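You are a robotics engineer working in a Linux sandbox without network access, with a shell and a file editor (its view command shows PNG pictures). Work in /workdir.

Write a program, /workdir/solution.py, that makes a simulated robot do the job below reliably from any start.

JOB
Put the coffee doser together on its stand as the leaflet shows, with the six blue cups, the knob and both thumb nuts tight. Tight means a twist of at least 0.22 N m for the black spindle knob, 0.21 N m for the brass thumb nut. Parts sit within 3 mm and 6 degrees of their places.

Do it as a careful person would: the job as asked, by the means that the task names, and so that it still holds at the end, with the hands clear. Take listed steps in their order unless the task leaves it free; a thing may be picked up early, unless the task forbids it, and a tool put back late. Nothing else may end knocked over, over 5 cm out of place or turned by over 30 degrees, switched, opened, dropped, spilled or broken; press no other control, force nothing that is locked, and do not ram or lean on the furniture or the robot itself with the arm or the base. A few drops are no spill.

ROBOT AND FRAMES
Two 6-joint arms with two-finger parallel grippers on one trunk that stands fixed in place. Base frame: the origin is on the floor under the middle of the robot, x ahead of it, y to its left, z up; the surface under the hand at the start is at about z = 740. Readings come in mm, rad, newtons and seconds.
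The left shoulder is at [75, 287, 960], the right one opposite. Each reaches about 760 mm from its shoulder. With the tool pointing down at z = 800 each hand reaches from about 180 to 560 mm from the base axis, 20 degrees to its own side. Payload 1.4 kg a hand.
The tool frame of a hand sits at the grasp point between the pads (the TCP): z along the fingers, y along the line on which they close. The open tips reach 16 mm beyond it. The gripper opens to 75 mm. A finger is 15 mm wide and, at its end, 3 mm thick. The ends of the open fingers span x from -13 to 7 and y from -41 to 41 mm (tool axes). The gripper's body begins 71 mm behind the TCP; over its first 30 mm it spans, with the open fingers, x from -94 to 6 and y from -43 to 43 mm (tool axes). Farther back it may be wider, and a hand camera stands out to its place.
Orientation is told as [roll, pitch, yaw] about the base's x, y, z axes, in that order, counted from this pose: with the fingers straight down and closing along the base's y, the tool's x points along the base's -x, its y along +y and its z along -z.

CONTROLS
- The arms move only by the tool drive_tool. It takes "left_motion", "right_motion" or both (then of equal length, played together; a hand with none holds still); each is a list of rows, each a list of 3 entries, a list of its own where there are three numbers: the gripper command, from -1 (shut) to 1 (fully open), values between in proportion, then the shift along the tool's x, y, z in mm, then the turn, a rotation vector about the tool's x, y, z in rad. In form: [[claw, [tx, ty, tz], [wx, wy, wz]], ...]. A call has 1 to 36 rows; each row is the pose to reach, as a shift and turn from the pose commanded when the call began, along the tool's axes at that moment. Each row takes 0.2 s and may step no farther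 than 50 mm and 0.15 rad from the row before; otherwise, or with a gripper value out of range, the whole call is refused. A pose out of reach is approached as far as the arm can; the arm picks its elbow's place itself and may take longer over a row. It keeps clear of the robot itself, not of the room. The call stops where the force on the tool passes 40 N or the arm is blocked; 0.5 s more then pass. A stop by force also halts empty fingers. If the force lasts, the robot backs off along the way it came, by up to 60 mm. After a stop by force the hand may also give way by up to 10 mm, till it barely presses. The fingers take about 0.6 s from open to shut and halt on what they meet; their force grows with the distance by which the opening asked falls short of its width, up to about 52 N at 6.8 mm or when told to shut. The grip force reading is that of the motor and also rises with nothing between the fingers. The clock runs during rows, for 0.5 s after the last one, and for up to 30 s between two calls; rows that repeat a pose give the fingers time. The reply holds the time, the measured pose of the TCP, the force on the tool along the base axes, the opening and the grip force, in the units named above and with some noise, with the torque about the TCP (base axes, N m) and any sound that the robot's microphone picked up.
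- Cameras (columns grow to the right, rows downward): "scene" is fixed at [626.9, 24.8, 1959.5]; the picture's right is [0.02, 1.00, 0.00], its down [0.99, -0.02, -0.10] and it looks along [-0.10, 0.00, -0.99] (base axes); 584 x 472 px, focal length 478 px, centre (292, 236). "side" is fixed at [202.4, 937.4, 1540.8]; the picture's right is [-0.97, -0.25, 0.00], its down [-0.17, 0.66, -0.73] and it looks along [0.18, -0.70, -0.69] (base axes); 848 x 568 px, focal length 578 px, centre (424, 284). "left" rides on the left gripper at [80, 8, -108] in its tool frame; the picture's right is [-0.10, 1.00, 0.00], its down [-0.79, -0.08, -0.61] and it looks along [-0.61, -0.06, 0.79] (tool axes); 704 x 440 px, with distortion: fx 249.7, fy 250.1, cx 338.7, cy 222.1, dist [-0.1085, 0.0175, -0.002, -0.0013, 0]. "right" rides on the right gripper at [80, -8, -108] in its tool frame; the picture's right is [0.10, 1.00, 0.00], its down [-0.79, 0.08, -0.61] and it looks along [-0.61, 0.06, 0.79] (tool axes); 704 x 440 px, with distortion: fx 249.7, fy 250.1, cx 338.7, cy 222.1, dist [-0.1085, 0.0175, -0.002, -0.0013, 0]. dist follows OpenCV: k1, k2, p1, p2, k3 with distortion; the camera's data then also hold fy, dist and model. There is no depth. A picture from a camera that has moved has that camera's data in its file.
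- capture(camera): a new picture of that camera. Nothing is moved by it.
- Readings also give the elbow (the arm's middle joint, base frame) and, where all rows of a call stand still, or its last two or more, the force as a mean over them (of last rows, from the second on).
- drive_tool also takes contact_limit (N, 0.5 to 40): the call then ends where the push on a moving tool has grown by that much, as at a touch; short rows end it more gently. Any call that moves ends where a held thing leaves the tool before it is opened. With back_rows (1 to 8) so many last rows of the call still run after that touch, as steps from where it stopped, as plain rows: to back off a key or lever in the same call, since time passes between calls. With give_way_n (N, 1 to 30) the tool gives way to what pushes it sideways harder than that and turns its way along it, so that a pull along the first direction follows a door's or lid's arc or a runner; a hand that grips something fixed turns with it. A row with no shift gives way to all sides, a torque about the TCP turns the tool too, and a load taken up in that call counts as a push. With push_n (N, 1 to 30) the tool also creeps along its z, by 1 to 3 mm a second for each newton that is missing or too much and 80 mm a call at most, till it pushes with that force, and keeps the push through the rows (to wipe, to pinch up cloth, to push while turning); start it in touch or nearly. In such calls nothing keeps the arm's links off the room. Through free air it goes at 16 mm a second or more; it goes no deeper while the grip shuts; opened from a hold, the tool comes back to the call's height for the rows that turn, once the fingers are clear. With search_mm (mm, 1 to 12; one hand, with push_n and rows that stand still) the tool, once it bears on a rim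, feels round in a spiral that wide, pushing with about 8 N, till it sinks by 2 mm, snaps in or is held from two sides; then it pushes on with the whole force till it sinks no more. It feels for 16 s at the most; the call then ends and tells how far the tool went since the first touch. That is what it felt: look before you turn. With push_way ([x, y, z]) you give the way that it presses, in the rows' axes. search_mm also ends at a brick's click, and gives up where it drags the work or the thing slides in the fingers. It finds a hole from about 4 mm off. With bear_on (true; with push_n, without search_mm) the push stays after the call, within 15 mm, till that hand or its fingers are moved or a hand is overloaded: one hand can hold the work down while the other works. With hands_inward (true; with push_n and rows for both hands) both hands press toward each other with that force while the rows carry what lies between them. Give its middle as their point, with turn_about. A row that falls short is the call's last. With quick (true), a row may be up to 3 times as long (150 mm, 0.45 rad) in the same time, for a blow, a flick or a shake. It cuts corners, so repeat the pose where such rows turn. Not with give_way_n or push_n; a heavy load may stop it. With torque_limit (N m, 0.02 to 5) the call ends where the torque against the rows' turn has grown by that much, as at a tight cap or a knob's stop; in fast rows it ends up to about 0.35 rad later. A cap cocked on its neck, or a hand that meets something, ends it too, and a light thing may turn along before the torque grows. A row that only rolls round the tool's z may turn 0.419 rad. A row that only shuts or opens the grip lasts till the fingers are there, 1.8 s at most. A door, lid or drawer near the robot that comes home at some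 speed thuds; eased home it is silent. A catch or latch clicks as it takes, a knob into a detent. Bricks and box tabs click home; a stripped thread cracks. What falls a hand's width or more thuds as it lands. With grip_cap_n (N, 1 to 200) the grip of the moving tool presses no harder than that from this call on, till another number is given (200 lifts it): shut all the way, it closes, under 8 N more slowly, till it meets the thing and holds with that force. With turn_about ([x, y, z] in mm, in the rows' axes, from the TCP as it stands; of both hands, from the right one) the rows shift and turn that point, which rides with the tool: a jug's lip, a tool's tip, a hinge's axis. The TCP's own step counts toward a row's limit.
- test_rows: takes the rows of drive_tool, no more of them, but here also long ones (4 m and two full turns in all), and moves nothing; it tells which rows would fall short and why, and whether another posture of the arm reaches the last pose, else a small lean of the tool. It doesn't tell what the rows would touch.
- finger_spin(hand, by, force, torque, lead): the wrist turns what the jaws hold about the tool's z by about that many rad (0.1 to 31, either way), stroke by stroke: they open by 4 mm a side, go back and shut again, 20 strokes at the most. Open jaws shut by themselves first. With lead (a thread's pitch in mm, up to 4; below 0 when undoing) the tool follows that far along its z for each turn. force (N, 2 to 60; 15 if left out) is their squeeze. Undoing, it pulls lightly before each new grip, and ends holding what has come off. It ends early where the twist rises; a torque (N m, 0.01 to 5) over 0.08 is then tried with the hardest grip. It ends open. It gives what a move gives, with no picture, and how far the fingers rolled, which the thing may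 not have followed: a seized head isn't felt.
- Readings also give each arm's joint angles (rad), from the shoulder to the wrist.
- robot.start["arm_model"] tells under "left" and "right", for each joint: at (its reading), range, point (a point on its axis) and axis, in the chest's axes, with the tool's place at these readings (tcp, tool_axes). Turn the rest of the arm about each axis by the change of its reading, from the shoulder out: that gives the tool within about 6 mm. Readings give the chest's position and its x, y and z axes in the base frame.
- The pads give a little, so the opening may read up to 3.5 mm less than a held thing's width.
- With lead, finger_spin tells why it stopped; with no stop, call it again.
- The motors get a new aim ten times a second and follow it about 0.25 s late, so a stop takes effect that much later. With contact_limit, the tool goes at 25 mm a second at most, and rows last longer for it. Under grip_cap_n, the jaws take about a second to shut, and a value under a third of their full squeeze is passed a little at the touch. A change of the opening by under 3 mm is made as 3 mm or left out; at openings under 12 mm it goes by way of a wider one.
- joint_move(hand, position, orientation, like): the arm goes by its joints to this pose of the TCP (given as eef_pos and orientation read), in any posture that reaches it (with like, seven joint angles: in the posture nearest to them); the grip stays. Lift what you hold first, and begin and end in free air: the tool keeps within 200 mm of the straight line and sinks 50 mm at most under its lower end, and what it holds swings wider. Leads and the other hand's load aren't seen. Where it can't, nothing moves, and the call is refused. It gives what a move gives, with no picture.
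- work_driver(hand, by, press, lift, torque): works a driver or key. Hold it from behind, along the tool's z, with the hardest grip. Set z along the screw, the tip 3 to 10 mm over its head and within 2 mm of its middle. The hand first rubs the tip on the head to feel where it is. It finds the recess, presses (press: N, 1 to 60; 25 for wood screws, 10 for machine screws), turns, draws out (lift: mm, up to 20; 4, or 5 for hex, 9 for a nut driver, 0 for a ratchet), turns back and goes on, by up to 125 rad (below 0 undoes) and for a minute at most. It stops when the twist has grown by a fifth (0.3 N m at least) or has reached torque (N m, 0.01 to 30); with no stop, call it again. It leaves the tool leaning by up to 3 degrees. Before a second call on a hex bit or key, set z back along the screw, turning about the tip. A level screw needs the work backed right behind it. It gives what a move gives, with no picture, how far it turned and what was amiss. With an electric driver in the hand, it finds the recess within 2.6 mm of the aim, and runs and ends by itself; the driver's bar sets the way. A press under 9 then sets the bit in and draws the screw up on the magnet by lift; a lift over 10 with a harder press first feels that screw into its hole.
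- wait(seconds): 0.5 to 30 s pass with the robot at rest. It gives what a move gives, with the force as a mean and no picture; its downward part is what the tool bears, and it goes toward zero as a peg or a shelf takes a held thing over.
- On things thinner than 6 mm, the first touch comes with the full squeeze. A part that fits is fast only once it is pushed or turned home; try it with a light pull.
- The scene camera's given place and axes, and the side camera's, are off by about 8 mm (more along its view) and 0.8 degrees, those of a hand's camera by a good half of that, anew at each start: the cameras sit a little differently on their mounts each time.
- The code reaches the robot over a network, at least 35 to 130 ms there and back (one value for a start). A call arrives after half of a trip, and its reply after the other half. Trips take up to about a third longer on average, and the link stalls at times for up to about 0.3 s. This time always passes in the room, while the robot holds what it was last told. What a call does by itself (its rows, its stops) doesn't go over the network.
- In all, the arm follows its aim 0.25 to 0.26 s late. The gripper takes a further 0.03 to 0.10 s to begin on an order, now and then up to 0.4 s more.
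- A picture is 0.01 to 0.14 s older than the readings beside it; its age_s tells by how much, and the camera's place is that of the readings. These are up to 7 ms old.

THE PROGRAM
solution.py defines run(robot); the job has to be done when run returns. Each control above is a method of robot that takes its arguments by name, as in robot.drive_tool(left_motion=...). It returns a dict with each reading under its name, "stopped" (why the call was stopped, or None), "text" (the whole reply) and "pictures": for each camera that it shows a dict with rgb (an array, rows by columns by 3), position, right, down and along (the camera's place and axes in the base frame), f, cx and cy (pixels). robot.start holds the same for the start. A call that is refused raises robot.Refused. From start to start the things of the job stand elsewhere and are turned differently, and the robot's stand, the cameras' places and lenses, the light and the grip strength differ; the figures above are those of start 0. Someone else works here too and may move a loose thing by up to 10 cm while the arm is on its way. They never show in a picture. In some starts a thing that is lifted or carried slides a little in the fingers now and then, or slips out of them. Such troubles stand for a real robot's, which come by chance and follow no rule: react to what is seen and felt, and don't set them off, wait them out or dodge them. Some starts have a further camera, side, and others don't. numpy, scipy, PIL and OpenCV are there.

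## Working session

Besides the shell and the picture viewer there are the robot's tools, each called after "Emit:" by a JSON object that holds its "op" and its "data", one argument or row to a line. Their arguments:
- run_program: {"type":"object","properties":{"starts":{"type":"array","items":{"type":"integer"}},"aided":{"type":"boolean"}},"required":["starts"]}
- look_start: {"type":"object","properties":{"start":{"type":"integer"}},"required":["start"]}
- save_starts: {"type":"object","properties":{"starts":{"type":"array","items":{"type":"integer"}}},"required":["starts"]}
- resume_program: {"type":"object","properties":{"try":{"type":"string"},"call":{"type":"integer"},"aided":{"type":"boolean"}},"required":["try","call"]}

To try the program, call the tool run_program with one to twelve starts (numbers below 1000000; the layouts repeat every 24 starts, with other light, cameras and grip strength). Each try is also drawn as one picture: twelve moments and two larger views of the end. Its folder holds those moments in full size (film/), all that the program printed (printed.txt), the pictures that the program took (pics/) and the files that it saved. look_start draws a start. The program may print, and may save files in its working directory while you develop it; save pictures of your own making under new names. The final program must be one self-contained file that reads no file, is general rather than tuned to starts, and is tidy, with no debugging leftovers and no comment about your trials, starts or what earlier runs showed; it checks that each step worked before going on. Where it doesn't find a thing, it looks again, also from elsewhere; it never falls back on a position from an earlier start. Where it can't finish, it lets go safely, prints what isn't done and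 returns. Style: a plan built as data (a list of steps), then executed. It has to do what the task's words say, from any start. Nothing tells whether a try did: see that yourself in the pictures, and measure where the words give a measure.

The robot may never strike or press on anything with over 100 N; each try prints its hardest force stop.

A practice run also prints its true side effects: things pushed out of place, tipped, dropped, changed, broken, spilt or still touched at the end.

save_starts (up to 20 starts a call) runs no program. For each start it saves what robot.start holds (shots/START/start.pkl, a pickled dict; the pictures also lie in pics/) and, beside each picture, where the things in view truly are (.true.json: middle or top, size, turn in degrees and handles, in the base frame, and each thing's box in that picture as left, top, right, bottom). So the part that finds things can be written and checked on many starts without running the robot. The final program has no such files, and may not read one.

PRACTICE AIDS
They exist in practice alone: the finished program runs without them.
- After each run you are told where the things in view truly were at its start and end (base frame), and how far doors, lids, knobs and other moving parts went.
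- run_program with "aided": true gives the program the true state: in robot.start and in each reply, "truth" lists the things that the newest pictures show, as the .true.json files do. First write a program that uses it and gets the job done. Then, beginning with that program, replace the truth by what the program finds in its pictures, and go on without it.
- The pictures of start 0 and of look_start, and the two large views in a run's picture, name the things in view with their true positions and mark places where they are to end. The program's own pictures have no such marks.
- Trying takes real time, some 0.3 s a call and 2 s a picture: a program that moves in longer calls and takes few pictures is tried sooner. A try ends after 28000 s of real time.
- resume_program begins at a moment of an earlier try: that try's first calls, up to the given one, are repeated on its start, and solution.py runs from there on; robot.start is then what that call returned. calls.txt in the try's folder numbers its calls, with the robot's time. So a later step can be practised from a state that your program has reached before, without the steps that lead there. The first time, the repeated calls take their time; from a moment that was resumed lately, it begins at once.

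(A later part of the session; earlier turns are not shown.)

```bash
cd /workdir; cat src/e_arm.py
```

```text
# ---------------------------------------------------------------- one arm

OPEN = 75.0
FRICTION = np.array([7.4, 13.0, 8.0, 8.0, 9.2, 7.0]) * 1e-3       # how far each joint trails its command
PLAY = np.array([2.4, 0, 0, 0, 1.2, 0]) * 1e-3                    # how far its reading runs ahead of it
STIFFNESS = np.array([80.0, 80.0, 80.0, 40.0, 10.0, 10.0])        # N m / rad
MID_POSTURE = np.array([0, 0.7, 1.2, 1.0, 1.57, 0])
# What may differ between read and true pose: the joints' zeros, sag and gain, the tool's seat and the shoulder's.
FLAW_SIZES = np.r_[[0.04] * 6, [0.01] * 6, [0.01] * 6, 3, 3, 3, [0.01] * 3, 15, 15, 4, 0.008, 0.008, 0.02]


class Trouble(Exception):
    """A step went wrong in a way that a new attempt may mend."""


def gravity(side, q, load):
    """The torque that the arm's weight and its load put on each joint."""
    tool, points, axes = chain(side, q)
    centres = [(points[..., k, :] + points[..., k + 1, :]) / 2 for k in (1, 2, 3)]
    centres += [origin(tool) - 110 * tool[..., :3, 2] - 35 * tool[..., :3, 0], origin(tool)]
    torque = 0
    for centre, mass, last in zip(centres, (1.5, 1.0, 0.7, 0.9, load), (1, 2, 3, 5, 5)):
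        lever = np.cross(centre[..., None, :] - points, -UP * 9.81e-3 * mass)
        torque = torque + (axes * lever).sum(-1) * (np.arange(6) <= last)
    return torque


def flawed(side, q, load, flaws):
    """The tool's true pose at these readings."""
    zero, sag, gain, seat, base = np.moveaxis(flaws.reshape(flaws.shape[:-1] + (5, 6)), -2, 0)
    tool = chain(side, q + zero + sag * gravity(side, q, load) + gain * (q - MID_POSTURE))[0]
    mount = shift(*shoulder(side))
    return twisted(mount, base) @ inv(mount) @ tool @ twisted(np.eye(4), seat)


def eased(count):
    """Shares of a way for so many rows, with a soft start and a softer end."""
    u = np.arange(1, count + 1) / count
    return np.clip(u + (np.sin(np.pi * u) * 0.15 - np.sin(2 * np.pi * u) * 0.07), 0, 1)


class Arm:
    """Moves one arm by true poses: it learns how its readings err and makes up for the joints' friction."""

    def __init__(self, robot, hand):
        self.robot, self.hand, self.side = robot, hand, SIDE[hand]
        self.flaws, self.flaw_doubt = np.zeros(30), np.diag(FLAW_SIZES ** 2)
        self.sightings, self.latest = [], None
        self.mount = nominal_mount(self.side)
        self.opening, self.load, self.held, self.hold, self.least_gap = OPEN, 0.0, None, None, 0.0
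        self.bias, self.drag = np.zeros(6), np.zeros(6)
        self.aim = self.q = np.delete(robot.start[hand + '_joint angles'], 2)
        self.read(robot.start)

    def read(self, reply):
        q = np.delete(reply[self.hand + '_joint angles'], 2)
        position = origin(chain(self.side, q)[0])
        J = jacobian(self.side, q, position)[:3]
        q = q + np.linalg.solve(J.T @ J + 1.2e5 * np.eye(6), J.T @ (reply[self.hand + '_eef_pos'] - position))
        pulled = np.abs(self.aim - q) > 0.002
        self.q = np.where(pulled, q - PLAY * np.sign(self.aim - q), np.clip(self.q, q - PLAY, q + PLAY))
        self.gap = reply[self.hand + '_finger_gap']
        self.reply, self.reading = reply, q

    # ---- read and true poses

    def pose_at(self, q):
        T = flawed(self.side, q, self.load, self.flaws)
        if self.latest is None:
            return T
        seen_at, rest = self.latest
        return twisted(T, rest * np.exp(-(norm(q - seen_at)[..., None] / 0.8) ** 2))

    def pose(self):
        return self.pose_at(self.q)

    def skeleton(self):
        """Points along the middle of the arm and the hand."""
        tool, joints, _ = chain(self.side, self.q)
        corners = [*joints[1:5], *apply(tool, [(-44, 0, -90), (0, 0, -20)])]
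        return np.vstack([segment(a, b, 30)[0] for a, b in zip(corners, corners[1:])] + [origin(tool @ self.mount)])

    def joints_for(self, T):
        read = T
        for _ in range(4):
            q = solve_joints(self.side, read)
            read = chain(self.side, q)[0] @ inv(self.pose_at(q)) @ T
        return solve_joints(self.side, read)

    def true_joints(self, q):
        T = self.pose_at(q)
        T[..., :3, 3] = origin(chain(self.side, q)[0])
        return solve_joints(self.side, T)

    def margin(self, q):
        return np.minimum(joint_margin(q), joint_margin(self.true_joints(q)))

    def camera_model(self, q, load):
        """The camera's pose at these readings, and how it changes with each flaw."""
        T = flawed(self.side, q, load, self.flaws) @ self.mount
        nudged = flawed(self.side, q, load, self.flaws + np.diag(FLAW_SIZES * 1e-3)) @ self.mount
        return T, between(T, nudged).T / (FLAW_SIZES * 1e-3)

    def camera_doubt(self):
        J = self.camera_model(self.q, self.load)[1]
        return J @ self.flaw_doubt @ J.T + spread(0.8, 0.8, 0.8, 0.004, 0.004, 0.004)

    def learn(self, camera, information):
        """Fits the arm's flaws anew, with one more picture that tells where its camera truly is."""
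        scatter = spread(0.5, 0.5, 0.5, 0.002, 0.002, 0.002)
        self.sightings.append((self.q, self.load, camera, information @ np.linalg.inv(np.eye(6) + scatter @ information)))
        for _ in range(3 if len(self.sightings) < 8 else 1):
            H, b = np.diag(FLAW_SIZES ** -2.0), -self.flaws / FLAW_SIZES ** 2
            for q, load, seen, weight in self.sightings:
                T, J = self.camera_model(q, load)
                miss = between(T, seen)
                if len(self.sightings) > 7:
                    weight = weight / max(1.0, miss @ weight @ miss / 20)
                H, b = H + J.T @ weight @ J, b + J.T @ weight @ miss
            self.flaw_doubt = np.linalg.inv(H)
            self.flaws = self.flaws + self.flaw_doubt @ b
        self.latest = self.q, between(flawed(self.side, self.q, self.load, self.flaws), camera @ inv(self.mount))

    # ---- moving

    def send(self, aims, openings, **options):
        """Commands the joints through these angles, a row each."""
        for i in range(0, len(aims), 36):
            rows = inv(chain(self.side, self.aim)[0]) @ chain(self.side, np.array(aims[i:i + 36]))[0]
            motion = [[float(np.clip(2 * opening / OPEN - 1, -1, 1)), twist[:3].tolist(), twist[3:].tolist()]
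                      for opening, twist in zip(openings[i:], between(np.eye(4), rows))]
            try:
                reply = self.robot.drive_tool(**{self.hand + '_motion': motion}, **options)
            except self.robot.Refused as refusal:
                raise Trouble(f'a move of the {self.hand} arm was refused: {refusal}')
            self.aim, self.opening = np.array(aims[i:i + 36][-1]), openings[i:i + 36][-1]
            self.read(reply)
            if self.reply['stopped']:
                self.aim = self.reading
                raise Trouble(f'the {self.hand} arm was stopped: {self.reply["stopped"]}')
            if self.held and not self.grips():
                raise Trouble(f'the {self.held.name} has slipped out')

    def grips(self):
        return self.gap > self.least_gap

    def set_fingers(self, opening):
        self.send([self.aim] * 3, [opening] * 3)

    def rest(self, seconds):
        self.read(self.robot.wait(seconds=seconds))

    def anchor(self):
        """Commands the present pose outright, so that the command is known again.  Only for free air."""
        self.aim, T = self.q.copy(), chain(self.side, self.q)[0]
        angles = Rotation.from_matrix((T @ DOWN)[:3, :3]).as_euler('xyz')
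        self.read(self.robot.joint_move(hand=self.hand, position=origin(T).tolist(), orientation=angles.tolist()))

    def give(self, q, wrench):
        """How far beyond these angles the joints must be commanded to bear the load and exert the wrench."""
        J = jacobian(self.side, q, origin(chain(self.side, q)[0]))
        wrench = (np.asarray(wrench, float) + np.r_[UP * 9.81 * self.load, 0, 0, 0]) * [1e-3, 1e-3, 1e-3, 1, 1, 1]
        return self.bias + (wrench[..., None, :] @ J)[..., 0, :] / STIFFNESS

    def drive(self, path, opening=None, wrench=None, rest=2, **options):
        """Sets the fingers, then takes the joints along the path of readings, commanding each ahead by its friction.

        `wrench` is what the tool is to exert; without one it is taken to move through free air.  Where the elbow's
        true angle parts from its reading, as near full stretch, the arm goes slowly so that the hand keeps its way."""
        path, start = np.array(path), self.q
        opening = self.opening if opening is None else opening
        aims, before, last = [self.aim] * (opening != self.opening), self.q, self.aim
        stops = np.vstack([start, path])
        drifts = np.abs(np.diff((self.true_joints(stops) - stops)[:, 2]))
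        for q, give, drift in zip(path, self.give(path, np.zeros(6) if wrench is None else wrench), drifts):
            self.drag = np.clip(self.drag + (q - before) / 0.002, -1, 1)
            aim = np.clip(q + give + FRICTION * self.drag, JOINT_LOW, JOINT_HIGH)
            step = between(chain(self.side, last)[0], chain(self.side, aim)[0])
            count = int(max(norm(step[:3]) / 45, norm(step[3:]) / 0.14, drift / 0.01)) + 1
            aims += [last + (aim - last) * (k + 1) / count for k in range(count)]
            before, last = q, aim
        self.send(aims + [last] * rest, [opening] * (len(aims) + rest), **options)
        DEBUG.drive(self, start, path, wrench)  #dbg
        if wrench is None:
            self.bias = self.bias + 0.3 * np.clip(path[-1] - self.q, -0.02, 0.02) * (np.abs(self.q - start) > 0.01)

    def line(self, goal, speed=20.0, start=None):
        """The path of readings along a straight line, at about `speed` mm a row."""
        start = self.pose() if start is None else start
        way = between(start, goal)
        count = int(max(norm(way[:3]), 300 * norm(way[3:])) / speed) + 2
        return self.joints_for(twisted(start, eased(count)[:, None] * way))

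    def settle(self, goal, point, within=0.5, tries=8):
        """Nudges the joints, the wrist's most of all, till a point of the tool is where `goal` has it."""
        target = apply(goal, [point])[0]
        weights = np.array([1, 1, 0.3, 40, 40, 40]) ** 2
        for i in range(tries + 1):
            pose = self.pose()
            at = apply(pose, [point])[0]
            miss = np.r_[target - at, between(pose, goal)[3:]]
            if i == tries or (norm(miss[:2]) < within and abs(miss[2]) < 3 * within and norm(miss[3:]) < 0.015):
                return norm(miss[:2])
            J = jacobian(self.side, self.q, at)
            best = None
            for moving in ([3], [4], [3, 4], [3, 4, 5], [0, 3, 4, 5], [2, 3, 4, 5], [1, 2, 3, 4, 5], [0, 1, 2, 3, 4, 5]):
                step = np.zeros(6)
                step[moving] = np.linalg.solve((J[:, moving].T * weights) @ J[:, moving], (J[:, moving].T * weights) @ miss)
                cost = weights @ (J @ step - miss) ** 2 + (weights @ (0.002 * J[:, moving]) ** 2).sum()
                if best is None or cost < best[0]:
                    best = cost, step
            step, lag = best[1], self.aim - self.q - self.give(self.q, np.zeros(6))
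            way = np.sign(step) * (np.abs(step) > 0.0008)
            aim = np.where(way == 0, self.aim, self.aim + step + way * np.maximum(0.75 * FRICTION - way * lag, 0))
            self.drag = np.where(way == 0, self.drag, way)
            self.send([aim] * 2, [self.opening] * 2)
```

```bash
cd /workdir; cat src/f_bench.py src/g_planner.py
```

```text
# ---------------------------------------------------------------- looking at the bench

WORK_AREA = (150, 860, -620, 690)
SURE = {'stand': 1.2, 'leaflet': 1.0, 'holder': 1.75, 'hopper': 1.05}
DOUBTS = {'loose': spread(3, 3, 0, 0, 0, 0.04), 'placed': spread(0.4, 0.4, 0.3, 0.003, 0.003, 0.02),
          'held': spread(0.8, 0.8, 0.8, 0.015, 0.015, 0.02)}
SLIDE = spread(5, 0.5, 5, 0.01, 0.1, 0.01)
ASTRAY = spread(10, 10, 10, 0.035, 0.035, 0.02)
Fit = namedtuple('Fit', 'quality camera poses support information')


def sure(name):
    """The score from which such a thing counts as seen."""
    return SURE.get(name, 1.8)


class Bench:
    """What is known of the things on the table, and the ways of finding it out."""

    def __init__(self, robot):
        self.robot, self.things, self.table_colours = robot, [], {}
        self.arms = [Arm(robot, hand) for hand in SIDE]
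        self.denied, self.attempt = [], 0

    def all(self, name, state=None):
        return [thing for thing in self.things if thing.name == name and state in (None, thing.state)]

    def one(self, name):
        return self.all(name)[0]

    def others(self, thing):
        return [other for other in self.things if other is not thing]

    def was_denied(self, thing):
        """Whether a hand's camera has once failed to show such a thing at that place."""
        return any(other.name == thing.name and norm(other.middle() - thing.middle()) < 20 for other in self.denied)

    def picture(self, camera):
        view = View(self.robot.capture(camera=camera)['pictures'][camera])
        view.table_colour = self.table_colours.get(camera)
        return view

    # ---- the scene camera

    def overview(self):
        """A picture of the scene, with the camera's pose fitted to the known things."""
        view = self.picture('scene')
        if view.table_colour is None:
            view.table_colour = self.table_colours['scene'] = view.measure_table()
        known = [thing for thing in self.things if thing.name in GRIPS or thing.name == 'stand']
        adjust(view, known, {}, spread(4, 4, 4, 0.004, 0.004, 0.004), (2, 1.5, 1, 1))
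        return view

    def guess(self, view, name, spots, count=1, without=None):
        """The likeliest places on the table for such a thing, besides the known ones, as (score, thing), best first."""
        things, rest, yaws = self.others(without), shift(z=TABLE), [0.0]
        if name == 'leaflet':
            rest, yaws = rest @ turn(0, np.pi / 2), np.arange(-12, 13, 3) * DEG
        elif name == 'stand':
            yaws = np.arange(-8, 9, 4) * DEG
        elif name == 'bridge':
            yaws = np.arange(0, 180, 6) * DEG
        if name != 'hopper':
            return search(view, name, rest, spots, yaws, things, count)
        things = [thing for thing in things if thing.name != 'holder']
        found = search(view, name, rest, spots, yaws, things, 3)
        hints = found + search(view, 'holder', rest, spots, yaws, things, 3)
        found += [self.hopper_in_holder(view, origin(hint.pose), things) for _, hint in hints]
        found.sort(key=lambda f: 0.5 * self.was_denied(f[1]) - f[0])
        return [f for i, f in enumerate(found) if not collides(f[1], things + [better for _, better in found[:i]])][:count]

    def hopper_in_holder(self, view, place, things):
        """The hopper and the holder under it show only dimly, so they are scored together."""
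        hopper = Thing('hopper', shift(*place[:2], TABLE + 6))
        score = polish(view, hopper, things, False)
        holder = Thing('holder', upright(*origin(hopper.pose)[:2], TABLE, yaw_of(self.one('stand').pose)))
        return score + min(polish(view, holder, things, False), 1.4) - 0.8, hopper

    def find(self, view, name, spots, count=1, without=None):
        found = self.guess(view, name, spots, count, without)
        print('   find', name, [(round(float(s), 2), origin(t.pose).round(1).tolist()) for s, t in found])  #dbg
        return [thing for score, thing in found if score > sure(name)]

    def take_stock(self, view):
        """Looks for whatever is still missing."""
        for name, kind in KINDS.items():
            if len(self.all(name)) < kind.count:
                spots = grid(*WORK_AREA, 7 if name in ('bridge', 'leaflet') else 4)
                self.things += self.find(view, name, spots, kind.count - len(self.all(name)))

    def gone(self, view):
        """The loose things that have left their places, of those that the arms don't hide from the scene camera."""
        eye, links, gone = origin(view.pose), np.vstack([arm.skeleton() for arm in self.arms]), []
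        for thing in self.things:
            if thing.state == 'loose' and norm(np.cross(unit(thing.middle() - eye), links - eye)).min() > 60 + thing.size:
                probe = Thing(thing.name, thing.pose)
                score = polish(view, probe, self.others(thing), False)
                if score < sure(thing.name) - 0.3 or norm(origin(probe.pose) - origin(thing.pose)) > 8:
                    print('   gone', thing.name, origin(thing.pose), round(score, 2), origin(probe.pose))  #dbg
                    gone.append(thing)
        return gone

    def survey(self):
        """Forgets the things that are gone, and looks for them anew."""
        view = self.overview()
        for thing in self.gone(view):
            self.things.remove(thing)
        self.take_stock(view)

    # ---- the hands' cameras

    def hand_view(self, arm):
        view = self.picture(arm.hand)
        view.mount, view.gap, view.pose = arm.mount, arm.gap, arm.pose() @ arm.mount
        return view

    def shows(self, view, thing, instead_of=None):
        """Whether the picture shows the thing where it is thought to be; None if too little of it is in sight."""
        things = self.others(instead_of or thing)
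        if len(visible_edges(view, thing, things)[0]) < 0.3 * len(visible_edges(view, thing, None)[0]) + 4:
            return None
        found = share(adjust(view, [thing], {}, STILL, (1,), things)[0], [thing])
        score = likeness(view, thing, np.zeros((1, 3)), things)[0] + 3 * found
        if score < 2.6: print('   shows', thing.name, round(score, 2), round(found, 2))  #dbg
        return bool(score > (1.7 if thing.name == 'hopper' else 2.25))

    def search_for(self, view, thing, pivot, doubt):
        """Moves the thing about the pivot, within a wide covariance, if the picture shows it clearly better so."""
        things, fits = self.others(thing), []
        for move in (np.eye(4), lock_on(view, [thing], pivot, doubt, things)):
            probe = Thing(thing.name, move @ thing.pose)
            support = adjust(view, [probe], {probe: DOUBTS['held']}, STILL, (2, 1.5, 1, 1), things)[0]
            fits.append((share(support, [probe]), probe.pose))
        moved = between(pivot, fits[1][1] @ inv(fits[0][1]) @ pivot)
        print('   slide', fits[0][0], fits[1][0], between(fits[0][1], fits[1][1]) * [1, 1, 1, 1e3, 1e3, 1e3]) if fits[1][0] > fits[0][0] + 0.03 else 0  #dbg
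        if fits[1][0] > fits[0][0] + 0.06 + 0.02 * min(moved @ np.linalg.solve(doubt + DOUBTS['held'], moved), 10):
            print('   SLID')  #dbg
            thing.pose = fits[1][1]

    def follow_slide(self, arm, view):
        """Finds the held thing anew if it has slid between the pads."""
        tool = view.pose @ inv(arm.mount)
        axes = np.kron(np.eye(2), tool[:3, :3])
        arm.held.pose = tool @ inv(arm.hold)
        self.search_for(view, arm.held, tool, axes @ SLIDE @ axes.T)
        arm.hold = inv(arm.held.pose) @ tool

    def fit_view(self, arm, view, doubts, doubt):
        """Fits the camera and the things near it to the picture, and leaves all as it was."""
        camera = view.pose
        near = [thing for thing in self.things if thing.name not in ('leaflet', 'platform', 'holder')
                and norm(thing.middle() - origin(camera)) < 330 + 2 * thing.size]
        doubts = {**{thing: DOUBTS[thing.state] for thing in near if thing.state in DOUBTS}, **doubts}
        before = {thing: thing.pose for thing in near}
        if doubt[3:, 3:].trace() > 0.02 ** 2:
            view.pose = inv(lock_on(view, [thing for thing in near if thing is not arm.held], camera, doubt)) @ camera
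        if arm.held:
            arm.held.pose = view.pose @ inv(arm.mount) @ inv(arm.hold)
        support, information = adjust(view, near, doubts, doubt, others=[t for t in self.things if t not in near])
        firm = [thing for thing in near if thing.state in ('fixed', 'placed') and thing in support]
        quality = share(support, firm) if sum(len(support[thing]) for thing in firm) > 80 else None
        fit = Fit(quality, view.pose, {thing: thing.pose for thing in support}, support, information)
        view.pose = camera
        for thing in near:
            thing.pose = before[thing]
        return fit

    def look(self, arm, doubts=None, view=None):
        """Takes a picture with the hand's camera and learns from it the hand's pose and those of the things in sight."""
        for patient in (True, False):
            view, doubt = view or self.hand_view(arm), arm.camera_doubt()
            if arm.held:
                self.follow_slide(arm, view)
            fit = self.fit_view(arm, view, doubts or {}, doubt)
            if fit.quality is not None and fit.quality < 0.55:
                wide = self.fit_view(arm, view, doubts or {}, doubt + ASTRAY)
                print('   wide', fit.quality, wide.quality)  #dbg
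                fit = wide if (wide.quality or 0) > fit.quality + 0.06 else fit
            surprise = between(view.pose, fit.camera)
            if not patient or surprise @ np.linalg.solve(doubt + ASTRAY / 16, surprise) < 16:
                break
            print('   surprise', surprise * [1, 1, 1, 1e3, 1e3, 1e3])  #dbg
            arm.rest(3.0)
            view = None
        predicted = view.pose  #dbg
        view.pose, view.support = fit.camera, fit.support
        seen = [thing for thing in fit.poses if share(fit.support, [thing]) > (0.3 if thing.name == 'hopper' else 0.4)]
        for thing in seen:
            thing.pose = fit.poses[thing]
        if arm.held in seen:
            arm.hold = inv(arm.held.pose) @ view.pose @ inv(arm.mount)
        if any(thing is not arm.held for thing in seen):
            arm.learn(view.pose, fit.information)
        DEBUG.look(self, arm, view, predicted)  #dbg
        return view


# ---------------------------------------------------------------- keeping clear of things

@lru_cache
def hand_surfaces(step):
    return (np.vstack([hull.surface(step) for hull in FINGER]), np.vstack([hull.surface(2.5 * step) for hull in BODY]),
            CAMERA_CASE.surface(2 * step))


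def hand_cloud(arm, opening, step):
    """Points on the hand in its tool frame, and the room that each of them needs."""
    finger, body, case = hand_surfaces(step)
    stalk = segment(apply(arm.mount, [(0, 0, -14)])[0], (0, 0, -150), 10)[0]
    points = np.vstack([apply(f, finger) for f in finger_frames(opening)] + [body, stalk, apply(arm.mount, case)])
    return points, np.r_[np.tile(3 * ramp(finger[:, 2], -10, -50), 2), [3] * len(body), [6] * len(stalk), [1] * len(case)]


@lru_cache
def skin(name):
    """Points on all the edges of such a thing."""
    return np.vstack([points for solid in KINDS[name].solids for points, _ in solid.edges(UP * 1e4, 6.0)])


def clearance(arm, q, opening, things, step=4.0, carried=None):
    """How near the arm comes to the table and to each of the things at each of these readings, up to 20 mm."""
    points, room = hand_cloud(arm, opening, step)
    if carried is not None:
        points, room = np.vstack([points, carried]), np.r_[room, np.zeros(len(carried))]
    tool = arm.pose_at(q)
    read, joints, _ = chain(arm.side, q)
    shares = np.linspace(0, 1, 4)[:, None]
    links = [joints[:, k, None] + shares * (joints[:, k + 1, None] - joints[:, k, None]) * 0.8 ** (k == 2) for k in (2, 3)]
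    points = np.concatenate([apply(tool, points), apply(tool @ inv(read), np.concatenate(links, 1))], 1)
    room = np.r_[room, [45] * 8]
    low, high = points.min(0) - room[:, None], points.max(0) + room[:, None]
    gaps = [(points[..., 2] - TABLE - room).min(1)]
    for thing in things:
        extra = 10 if thing.name in ('platform', 'leaflet') else 0
        body = apply(thing.pose, skin(thing.name))
        start, end = body.min(0) - 22 - extra, body.max(0) + 22 + extra
        some = np.flatnonzero(((high > start) & (low < end)).all(1))
        P, needs = points[:, some], room[some, None]
        poses, which = np.nonzero(((P > start - needs) & (P < end + needs)).all(2))
        P, gap = thing.local(P[poses, which]), np.full(len(q), 20.0)
        P[:, 2] = np.where(P[:, 2] > thing.low, np.maximum(P[:, 2], thing.waist), P[:, 2])
        np.minimum.at(gap, poses, np.min([solid.distance(P) for solid in thing.solids], 0) - needs[which, 0] - extra)
        gaps.append(gap)
    return np.array(gaps).T


def within_reach(arm, T, margin=0.06):
    """The pose, drawn toward the shoulder as far as the arm needs."""
    inward = unit((shoulder(arm.side) - origin(T)) * [1, 1, 0])
    poses = shift(*(np.arange(0, 400, 4)[:, None] * inward).T) @ T
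    fits = arm.margin(arm.joints_for(poses)) > margin
    return poses[fits.argmax()]


def route(arm, goal, things):
    """A path of readings to the goal that passes above all things."""
    start, end, routes = arm.pose(), arm.joints_for(goal), []
    carried = apply(inv(arm.hold), skin(arm.held.name)) if arm.held else None
    things = [thing for thing in things if thing is not arm.held]
    hang = 50 if arm.held else 20
    lowest = 0 if norm((origin(goal) - origin(start))[:2]) < 60 else TABLE + 100 + hang
    for height in (lowest, 900, 930, 960, 990, 1020, 1060, 1100):
        tops = [arm.joints_for(within_reach(arm, shift(z=max(height - T[2, 3], 0)) @ T)) if T[2, 3] < height else q
                for T, q in ((start, arm.q), (goal, end))]
        stops = np.array([arm.q, *tops, end])
        ends = between(arm.pose_at(stops[:-1]), arm.pose_at(stops[1:]))
        marks = np.r_[0, np.cumsum(np.maximum(norm(ends[:, :3]), 280 * norm(ends[:, 3:])) + 1e-6)]
        along = marks[-1] * eased(int(marks[-1] / 28) + 3)
        path = np.stack([np.interp(along, marks, joint) for joint in stops.T], 1)
        dense = np.vstack([arm.q, np.stack([(np.vstack([arm.q, path[:-1]]) + path) / 2, path], 1).reshape(-1, 6)])
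        gaps = clearance(arm, dense, max(arm.gap, arm.opening), things, 8.0, carried)
        away = np.r_[0, np.c_[(np.r_[0, along[:-1]] + along) / 2, along].ravel()][:, None]
        wanted = np.minimum(np.minimum(gaps[0] - 2 + 0.2 * away, gaps[-1] - 2 + 0.2 * (marks[-1] - away)), 18)
        routes.append((min((gaps - wanted).min(), 1000 * joint_margin(stops[1:3]).min()), path))
        if routes[-1][0] >= 0:
            break
    lack, path = max(routes, key=lambda r: r[0])
    if lack < 0: print('   route lacks', lack)  #dbg
    if lack < -12:
        raise Trouble(f'the {arm.hand} arm has no free way')
    return path


# ---------------------------------------------------------------- choosing grasps

# width: what the pads meet.  tip: the fingertips' height over the part's foot.  top: where the gripped face ends.
# room: how much wider the fingers pass.  mass is in kg.
# spots: the ways to grip, as x and y on the part, extra height, roll in degrees, and cost.
Grip = namedtuple('Grip', 'width tip top room mass spots')
CENTRE = [(0, 0, 0, 0, 0)]
GRIPS = {
    'plate': Grip(26.0, 12.5, 22.0, 9, 0.26, CENTRE),
    'rotor': Grip(37.8, 14.0, 36.0, 9, 0.33, CENTRE),
    'cup': Grip(32.8, 17.0, 36.0, 8, 0.02, CENTRE + [(0, 0, 10, 0, 1), (0, 0, 18, 0, 4)]),
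    'disc': Grip(31.4, 9.5, 24.0, 9, 0.26, CENTRE),
    'spacer': Grip(21.2, 20.0, 45.0, 9, 0.02, CENTRE + [(0, 0, 13, 0, 1)]),
    'knob': Grip(39.0, 7.0, 21.0, 11, 0.03, CENTRE + [(0, 0, 4, 0, 1), (0, 0, 7.5, 0, 4)]),
    'bridge': Grip(46.2, 2.5, 12.0, 8, 0.3, [(x, 0, 0, roll, abs(x) / 25 + abs(roll) / 4)
                                              for x in (-45, -32, -20, 20) for roll in (-4, 0, 4)]),
    'nut': Grip(27.6, 3.5, 15.0, 10, 0.05, CENTRE + [(0, 0, 3, 0, 1), (0, 0, 5, 0, 4)]),
    'hopper': Grip(3.0, 68.0, 84.0, 17, 0.05, [(0, 39, 0, 0, 0), (0, -39, 0, 0, 0)]),
    'lid': Grip(22.4, 15.0, 31.0, 10, 0.05, CENTRE + [(0, 0, 6, 0, 1), (0, 0, 9.5, 0, 4)]),
}
LEANS = np.array([8, 16, 23, 30, 35, 40, 44, 47, 50, 53, 56, 58, 60, 62, 64]) * DEG
YAWS = np.arange(36) * 10 * DEG
Grasp = namedtuple('Grasp', 'cost thing arm hold goal')


@lru_cache
def holds_of(name):
    """The tool's poses in the part's frame, by lean, spot and yaw."""
    grip, poses = GRIPS[name], []
    for lean, (x, y, z, roll, _) in product(LEANS, grip.spots):
        R = turn(0, roll * DEG) @ pointing(0, lean)
        lowest = min(apply(R @ finger, [PAD_BACK, TIP])[:, 2].min() for finger in finger_frames(grip.width))
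        ahead, aside, _ = apply(R, [(-1, 0, 14.6 - max((grip.top - grip.tip - z) / 2, 4.5))])[0]
        poses.append(turn(2, YAWS) @ shift(x - ahead, y - aside, grip.tip + z - lowest) @ R)
    return np.reshape(poses, (len(LEANS), len(grip.spots), len(YAWS), 4, 4))


def hold_costs(arm, name):
    """What each hold costs in itself: infinite where the hand is in the part's way."""
    grip = GRIPS[name]
    costs = ((LEANS[:, None, None] - 20 * DEG) / (25 * DEG)) ** 2 + np.array(grip.spots)[:, 4:] + 0 * YAWS
    if name == 'bridge':
        costs[..., np.arange(36) % 18 > 0] = np.inf
    if name != 'hopper':
        points, room = hand_cloud(arm, grip.width + grip.room, 4.0)
        gaps = Thing(name, np.eye(4)).distance(apply(holds_of(name)[:, :, 0], points)) - room
        costs[gaps.min(-1) < 0] = np.inf
    return costs


def reach_costs(arm, tools, rise):
    """What these poses cost the arm if it has to get so much higher too: infinite where it can't."""
    q = arm.joints_for(tools)
    margin = np.minimum(arm.margin(q), arm.margin(arm.joints_for(shift(z=rise) @ tools)) + 0.02)
    costs = 4 * np.exp(-np.maximum(margin, 0) / 0.12) + 0.5 * q[..., 5] ** 2 + 0.5 * (q[..., 4] - 1.57) ** 2
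    return np.where(margin > 0.03, costs, np.inf)


def place_costs(arm, name, pose, things, rise, wanted=True):
    """What each hold costs with the part at this pose: infinite where it is out of reach or hits something."""
    tools, grip = pose @ holds_of(name), GRIPS[name]
    costs = np.where(wanted, reach_costs(arm, tools, rise), np.inf)
    fits = np.isfinite(costs)
    if fits.any():
        near = [thing for thing in things if norm(thing.middle() - origin(pose)) < thing.size + 300]
        gaps = clearance(arm, arm.joints_for(tools[fits]), grip.width + grip.room, near)
        crowding = 4 * np.exp(-gaps[:, 1:] / 3).sum(1) + 2 * np.exp(-gaps[:, 0] / 3)
        costs[fits] += np.where(gaps.min(1) > 0.5, crowding, np.inf)
    return costs


def pick_costs(bench, part, things):
    """For each arm, what each hold costs with the part where it lies among these things."""
    own = {arm: hold_costs(arm, part.name) for arm in bench.arms}
    things = [thing for thing in things if thing is not part]
    return {arm: own[arm] + place_costs(arm, part.name, part.pose, things, 25, own[arm] < np.inf) for arm in own}


def least(costs):
    return min(arm_costs.min() for arm_costs in costs.values())


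def turned_costs(costs):
    """The costs of the holds for each turn of the part in place."""
    return np.array([np.roll(costs, -k, -1) for k in range(len(YAWS))])


def like_turns(name):
    """For each turn of a part: 0 if it leaves the part looking the same, else infinite."""
    return np.where(np.arange(len(YAWS)) % (round(KINDS[name].period / YAWS[1]) or 1) == 0, 0, np.inf)


def best_grasp(thing, arm, at_start, at_goal, goal, turn_costs):
    """The cheapest hold that serves at both ends, where the part may end turned at these costs."""
    total = at_start + turned_costs(at_goal) + turn_costs[:, None, None, None]
    k, *index = np.unravel_index(total.argmin(), total.shape)
    return Grasp(total.min(), thing, arm, holds_of(thing.name)[tuple(index)], goal @ turn(2, YAWS[k]))


def free_spots(bench, view, thing):
    """Places on the table with room for the part, and what its nearness to other things costs there at each turn."""
    spots = np.vstack([grid(200, 640, -520, 560, 35), origin(thing.pose)[:2]])
    poses = shift(*spots.T, TABLE)[:, None] @ turn(2, YAWS if thing.name == 'bridge' else YAWS[:1])
    rim = outline(thing.solids, UP * 1e4, thing.size / 5)[0] * [1, 1, 0]
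    points = apply(poses, np.vstack([rim, rim / 2, rim + 14 * unit(rim)]) + 2 * UP)
    gaps = np.min([other.distance(points + UP * other.waist * (other.name == 'hopper')).min(-1)
                   for other in bench.others(thing)], 0)
    bare = (view.colour_score('table', view.pixels(points)) > 0.5) | (thing.distance(points) < 12)
    costs = np.where((gaps > 0) & (bare.mean(-1) > 0.95), 3 * np.exp(-gaps / 15), np.inf)
    return [(pose[0], cost + 0 * YAWS) for pose, cost in zip(poses, costs) if np.isfinite(cost).any()]


def best_stopover(bench, thing, at_start, at_goal=None, away=0, ghosts=()):
    """The cheapest way to a place on the table, at least so far away, from which the part can go on in a new hold.

    `at_start` and `at_goal` hold each arm's costs.  `ghosts` are parts that will be there later."""
    name, holds, things = thing.name, holds_of(thing.name), [*bench.others(thing), *ghosts]
    spots = [spot for spot in free_spots(bench, bench.overview(), thing) if norm(origin(spot[0]) - origin(thing.pose)) >= away]

    def plan(pose, turn_costs, at_stop):
        if at_goal:
            turn_costs = turn_costs + np.min([(turned_costs(at_stop[arm]) + at_goal[arm]).min((1, 2, 3)) for arm in at_goal], 0)
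        return min((best_grasp(thing, arm, at_start[arm], at_stop[arm], pose, turn_costs) for arm in at_start), key=cost_of)

    def roughly(spot):
        return plan(*spot, {arm: reach_costs(arm, spot[0] @ holds, 0) for arm in bench.arms}).cost

    plans = [plan(*spot, {arm: place_costs(arm, name, spot[0], things, 30) for arm in bench.arms})
             for spot in sorted(spots, key=roughly)[:6]]
    return min(plans, key=cost_of, default=Grasp(np.inf, thing, None, None, None))


def cost_of(grasp):
    return grasp.cost
```

```bash
cd /workdir; cat src/h_skills.py src/i_handling.py
```

```text
# ---------------------------------------------------------------- getting about and getting ready

def parking_pose(arm):
    return shift(*shoulder(arm.side)) @ turn(2, arm.side * 83 * DEG) @ shift(260, 0, 70) @ pointing(0, 12 * DEG)


def parked(arm):
    return norm(origin(arm.pose()) - origin(parking_pose(arm))) < 60


def park(bench, arm):
    if not parked(arm):
        arm.drive(route(arm, parking_pose(arm), bench.things))


def travel(bench, arm, goal):
    for other in bench.arms:
        if other is not arm:
            park(bench, other)
    arm.drive(route(arm, goal, bench.things))


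def stand_back(bench):
    """Takes both arms out of the scene camera's way."""
    for arm in bench.arms:
        park(bench, arm)


def hunt(bench, name):
    """Looks for a missing part with the scene camera, then with the hands' cameras from over the table."""
    stand_back(bench)
    bench.survey()
    for arm, yaw in product(bench.arms, (-45, -10, 25)):
        if bench.all(name, 'loose'):
            return
        arm.opening = OPEN
        pose = upright(*shoulder(arm.side), arm.side * yaw * DEG) @ shift(400, 0, 50) @ pointing(0, 12 * DEG)
        travel(bench, arm, within_reach(arm, pose, 0.2))
        x, y, _ = origin(pose)
        bench.things += bench.find(bench.look(arm), name, grid(max(x - 250, 170), x + 330, y - 280, y + 280, 4))
    if not bench.all(name, 'loose'):
        raise Trouble(f'the {name} is nowhere to be seen')


def calibrate(bench, arm):
    """Looks at the stand from several postures, to learn where the camera sits and how the arm's readings err."""
    stand = origin(bench.one('stand').pose)
    towards = np.arctan2(*(stand - shoulder(arm.side))[1::-1])
    for i, (ahead, aside, height, yaw, lean) in enumerate([
            (-30, 0, 250, 0, 12), (-40, 90, 200, -35, 30), (-130, 0, 150, 0, 35), (-40, -90, 200, 35, 30),
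            (-150, -120, 130, 50, 8), (-150, 120, 130, -50, 8), (20, 0, 190, 0, 42)]):
        pose = upright(*stand, towards) @ shift(ahead, aside, height) @ pointing(yaw * DEG, lean * DEG)
        travel(bench, arm, within_reach(arm, pose, 0.2 if i else 0.3))
        view = None
        if i == 0:
            arm.rest(1.5)
            view = bench.hand_view(arm)
            arm.mount = view.mount = find_mount(view, arm.mount)
            view.pose = arm.pose() @ arm.mount
            print('   mount', between(nominal_mount(arm.side), arm.mount) * [1, 1, 1, 1e3, 1e3, 1e3])  #dbg
        view = bench.look(arm, view=view)
        if i == 0:
            bench.table_colours[arm.hand] = view.measure_table(bench.things)


def prepare(bench):
    bench.things = [Thing('platform', np.eye(4))]
    for arm in bench.arms:
        park(bench, arm)
        arm.anchor()
    bench.take_stock(bench.overview())
    if not bench.all('stand'):
        raise Trouble('the stand is nowhere to be seen')
    for arm in bench.arms[::-1]:
        calibrate(bench, arm)
    bench.one('platform').pose = shift(*np.mean([arm.flaws[24:26] for arm in bench.arms], 0))
    DEBUG.save(bench, 'ready')  #dbg


# ---------------------------------------------------------------- taking and placing

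SLANTS = np.array([0, 4, 8, 12, 16, 20]) * DEG
NO_PUSH = np.zeros(6)
STOP_COST = 3.0


def raised(T, height):
    return shift(z=height) @ T


def part_pose(arm):
    return arm.pose() @ inv(arm.hold)


def misfit(arm, goal):
    return between(goal, part_pose(arm))


def over(thing, hold, height):
    """The tool's pose with the fingertips so high over the part's top."""
    return raised(thing.pose @ hold, thing.high - GRIPS[thing.name].tip + height)


def confirm(bench, view, thing):
    """Makes sure that the part and its neighbours stand where they are thought to."""
    for other in bench.things:
        near = norm(other.middle() - thing.middle()) < 70 + other.reach + thing.reach
        if other.state == 'loose' and near and not bench.was_denied(other) and bench.shows(view, other) is False:
            bench.denied.append(Thing(other.name, other.pose))
            found = bench.find(view, other.name, origin(other.pose)[:2] + grid(-21, 21, -21, 21, 3), without=other)
            if not found or not bench.shows(view, found[0], other):
                bench.things.remove(other)
                raise Trouble(f'the {other.name} is not where it was')
            other.pose = found[0].pose if other.kind.period else shift(*origin(found[0].pose) - origin(other.pose)) @ other.pose


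def reach_for(bench, thing, arm, hold):
    """Brings the open fingers round the part."""
    grip, yaw = GRIPS[thing.name], yaw_of(thing.pose)
    arm.opening = min(grip.width + grip.room + 16, OPEN)
    travel(bench, arm, within_reach(arm, over(thing, hold, 30)))
    confirm(bench, bench.look(arm), thing)
    if not thing.kind.period:
        thing.pose = thing.pose @ turn(2, yaw - yaw_of(thing.pose))
    above = within_reach(arm, over(thing, hold, 4), 0.02)
    path = [*arm.line(above, 12), *arm.line(raised(thing.pose @ hold, 1.5), 7, above)]
    arm.drive(path, grip.width + grip.room + 4)
    view = bench.look(arm, {thing: spread(1, 1, 0, 0, 0, 0.02)} if thing.state == 'loose' else None)
    if not thing.kind.period:
        thing.pose = thing.pose @ turn(2, yaw - yaw_of(thing.pose))
    arm.settle(thing.pose @ hold, apply(inv(hold), [(0, 0, grip.tip)])[0], 1.0, 3)
    print('   settle', between(arm.pose(), thing.pose @ hold) * [1, 1, 1, 1e3, 1e3, 1e3])  #dbg
    return view


def take_hold(bench, thing, arm, hold):
    grip = GRIPS[thing.name]
    reach_for(bench, thing, arm, hold)
    arm.set_fingers(0.0)
    print('   gap', arm.gap, arm.reply[arm.hand + '_grasp_force'])  #dbg
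    if abs(arm.gap - grip.width + 1) > 5:
        raise Trouble(f'the fingers have missed the {thing.name}')
    thing.state, arm.held, arm.hold, arm.least_gap = 'held', thing, inv(thing.pose) @ arm.pose(), arm.gap - 6
    bench.look(arm)
    print('   hold', between(hold, arm.hold) * [1, 1, 1, 1e3, 1e3, 1e3])  #dbg
    arm.load = grip.mass


def pick(bench, grasp):
    thing, arm = grasp.thing, grasp.arm
    print('** pick', thing.name, origin(thing.pose), arm.hand, 'cost %.1f lean %.0f yaw %.0f -> %.0f' % (grasp.cost, np.degrees(np.arccos(-grasp.hold[2, 2])), wrap(yaw_of(thing.pose @ grasp.hold @ DOWN)) / DEG, wrap(yaw_of(grasp.goal @ grasp.hold @ DOWN)) / DEG), origin(grasp.hold), 'to', origin(grasp.goal), 'tilt %.0f t %.0f' % (tilt_of(grasp.goal) / DEG, bench.robot.t))  #dbg
    take_hold(bench, thing, arm, grasp.hold)
    arm.drive(arm.line(within_reach(arm, raised(arm.pose(), 45), 0.02), 10))


def bring(bench, arm, goal, mouth):
    """Carries the held part to just above the level, `mouth` mm over its goal, where it first meets something."""
    hold = arm.hold  #dbg
    travel(bench, arm, within_reach(arm, raised(goal, mouth + 18) @ arm.hold, 0.0))
    view = bench.look(arm)
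    if bench.shows(view, arm.held) is False: print('   NOT SHOWN')  #dbg
    arm.drive(arm.line(raised(goal, mouth + 4) @ arm.hold, 5))
    bench.look(arm)
    print('   slid', between(hold, arm.hold) * [1, 1, 1, 1e3, 1e3, 1e3])  #dbg


def wiggle(arm, part, radius, twist, force, rows=20):
    """Presses the held part down while it circles round this pose and turns to and fro."""
    u = np.arange(1, rows + 1) / rows
    a, size = 2 * np.pi * u * rows / 8, np.minimum(1.3 * u + 0.2, 1) * (u < 0.95)
    poses = shift(radius * size * np.cos(a), radius * size * np.sin(a)) @ part @ turn(2, twist * size * np.sin(0.7 * a))
    arm.drive(arm.joints_for(poses @ arm.hold), wrench=[0, 0, -force, 0, 0, 0])


def lower(bench, arm, goal, mouth, twist, within):
    """Lowers the held part into its place.  Where it hangs, it is wiggled, or lifted and set down a little aside."""
    facing = turn(2, yaw_of(arm.pose() @ DOWN))[:2, :2]
    aside, stuck, miss = np.zeros(2), 0, misfit(arm, goal)
    lowest = miss[2]
    while stuck < 18:
        level = max(miss[2] - (7 if miss[2] > mouth - 3 else 9), -3)
        target = shift(*aside) @ goal @ turn(2, twist * np.sin(2.1 * stuck) * min(stuck / 4, 1))
        arm.drive(arm.line(raised(target, level) @ arm.hold, 3, raised(target, miss[2]) @ arm.hold), wrench=NO_PUSH)
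        short = misfit(arm, goal)[2] > max(level + 4, within)
        if short:
            bench.look(arm)
        miss = misfit(arm, goal)
        print('   stuck' if short else '   at', stuck, miss * [1, 1, 1, 1e3, 1e3, 1e3], aside, arm.reply[arm.hand + '_ft_force'], arm.gap)  #dbg
        if miss[2] < within:
            return
        engaged = miss[2] < mouth - 3
        if miss[2] < lowest - 2.5:
            lowest, aside = miss[2], np.clip(0.6 * miss[:2], -2, 2) if short and engaged else aside * (0.5 if engaged else 1)
            continue
        stuck += 1
        if stuck % 3 == 2:
            wiggle(arm, raised(goal, miss[2] - 1), 2.0 + 0.15 * stuck, twist, 1.5)
            miss, height = misfit(arm, goal), miss[2]
            if miss[2] < height - 2:
                continue
        spiral = np.sqrt(stuck - 1) * facing @ [1.2 * np.cos(2.4 * stuck), 0.7 * np.sin(2.4 * stuck)]
        aside = 0.4 * spiral if engaged else spiral - np.clip(0.4 * (miss[:2] - aside), -1.2, 1.2)
        arm.drive(arm.line(shift(*aside, miss[2] + 3) @ goal @ arm.hold, 3), wrench=NO_PUSH)
        miss = misfit(arm, goal)
    arm.drive(arm.line(raised(goal, mouth + 15) @ arm.hold, 5), wrench=NO_PUSH)
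    raise Trouble(f'the {arm.held.name} does not go in')


def let_go(arm, state):
    """Opens the fingers and draws them off the part."""
    thing, hold, grip = arm.held, arm.hold, GRIPS[arm.held.name]
    arm.load = 0.0
    arm.drive([arm.q], rest=0)
    thing.pose, thing.state, arm.held = part_pose(arm), state, None
    arm.set_fingers(grip.width + grip.room + 2)
    arm.drive(arm.line(within_reach(arm, over(thing, hold, 25), 0.02), 10))


def set_down(bench, arm, place):
    thing = arm.held
    bring(bench, arm, place, 4)
    arm.drive(arm.line(raised(place, -2.5) @ arm.hold, 2.5), wrench=NO_PUSH)
    print('   down', misfit(arm, place) * [1, 1, 1, 1e3, 1e3, 1e3])  #dbg
    let_go(arm, 'loose')
    thing.pose = upright(*origin(thing.pose)[:2], TABLE, yaw_of(thing.pose))
    bench.look(arm)


def slanted(goal, mouth, slant):
    """Where a part that is out of reach when level is let go: tipped toward the robot, just caught on its rods."""
    return raised(goal, mouth - 8) @ turn(0, -slant) if slant else goal


def move_aside(bench, part, ghosts=()):
    """Puts the part somewhere else on the table, if a hand can."""
    stand_back(bench)
    stop = best_stopover(bench, part, pick_costs(bench, part, bench.things), away=160, ghosts=ghosts)
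    if stop.cost < np.inf:
        pick(bench, stop)
        set_down(bench, stop.arm, stop.goal)


def free_up(bench, part, ghosts=()):
    """Moves a neighbour away if that makes the part much easier to get at."""
    limit = least(pick_costs(bench, part, bench.things)) - 2 * STOP_COST
    for other in bench.others(part) if limit > 0 else ():
        if other.state == 'loose' and other.name in GRIPS and norm(other.middle() - part.middle()) < 200 + other.size:
            if least(pick_costs(bench, part, bench.others(other))) < limit:
                return move_aside(bench, other, ghosts)


def loose_parts(bench, name):
    if bench.gone(bench.overview()) or not bench.all(name, 'loose'):
        hunt(bench, name)
    return bench.all(name, 'loose')


def fetch(bench, name, goal, mouth):
    """Picks up such a part in a hold that serves at the goal, after a stop on the table if that is better."""
    for stops_left in (2, 1, 0):
        at_start = {part: pick_costs(bench, part, bench.things) for part in loose_parts(bench, name)}
        part, grasps, at_goal = min(at_start, key=lambda part: least(at_start[part])), [], {}
        if stops_left and least(at_start[part]) == np.inf:
            free_up(bench, part)
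            continue
        things = bench.others(part) if len(at_start) == 1 else bench.things
        for slant, arm in product(SLANTS if name == 'bridge' else [0], bench.arms):
            end, own = slanted(goal, mouth, slant), hold_costs(arm, name)
            costs = place_costs(arm, name, end, things, (8 if slant else mouth) + 8, own < np.inf) + slant / (2.5 * DEG)
            grasps += [best_grasp(part, arm, at_start[part][arm], costs, end, like_turns(name)) for part in at_start]
            costs = (turned_costs(costs) + like_turns(name)[:, None, None, None]).min(0) + own
            at_goal[arm] = np.minimum(costs, at_goal.get(arm, np.inf))
        grasp = min(grasps, key=cost_of)
        if stops_left and least(at_start[part]) + least(at_goal) + STOP_COST + 2 < grasp.cost:
            stand_back(bench)
            stop = best_stopover(bench, part, at_start[part], at_goal)
            print('   direct %.1f stop %.1f' % (grasp.cost, stop.cost))  #dbg
            if stop.cost + STOP_COST < grasp.cost:
                pick(bench, stop)
                set_down(bench, stop.arm, stop.goal)
                continue
        if grasp.cost == np.inf:
            raise Trouble(f'no hand can take the {name} to its place')
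        pick(bench, grasp)
        return grasp


def sits_right(bench, arm, thing, goal, step):
    """Measures where the part that was let go has come to rest, and tells whether that is its place."""
    thing.pose = goal
    view = bench.look(arm, {thing: spread(0.7, 0.7, 1.5, 0.01, 0.01, 0.02)})
    bench.search_for(view, thing, goal, spread(1.5, 1.5, 4 + step.mouth / 4, 0.04, 0.04, 0.02))
    miss = between(goal, thing.pose)
    print('   end', miss * [1, 1, 1, 1e3, 1e3, 1e3], bench.shows(view, thing), DEBUG.truth(bench, thing.name)[:6])  #dbg
    return norm(miss[:2]) < 2.5 and miss[2] < step.within + 1.5 and tilt_of(thing.pose) < 4 * DEG


def put_on(bench, step):
    """Puts a part on the stand, and takes hold of it again if it doesn't come to sit right."""
    goal = bench.one('stand').pose @ step.place
    grasp = fetch(bench, step.part, goal, step.mouth)
    arm, thing, level = grasp.arm, grasp.thing, tilt_of(grasp.goal) < DEG
    mouth = step.mouth if level else 8
    bring(bench, arm, grasp.goal, mouth)
    for again in range(3):
        if again:
            take_hold(bench, thing, arm, grasp.hold)
        lower(bench, arm, grasp.goal, mouth, step.twist * DEG, step.within if level else 3.5)
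        let_go(arm, 'placed')
        if sits_right(bench, arm, thing, grasp.goal if level else goal @ turn(2, yaw_of(inv(goal) @ grasp.goal)), step):
            return
    raise Trouble(f'the {thing.name} does not sit right')
```

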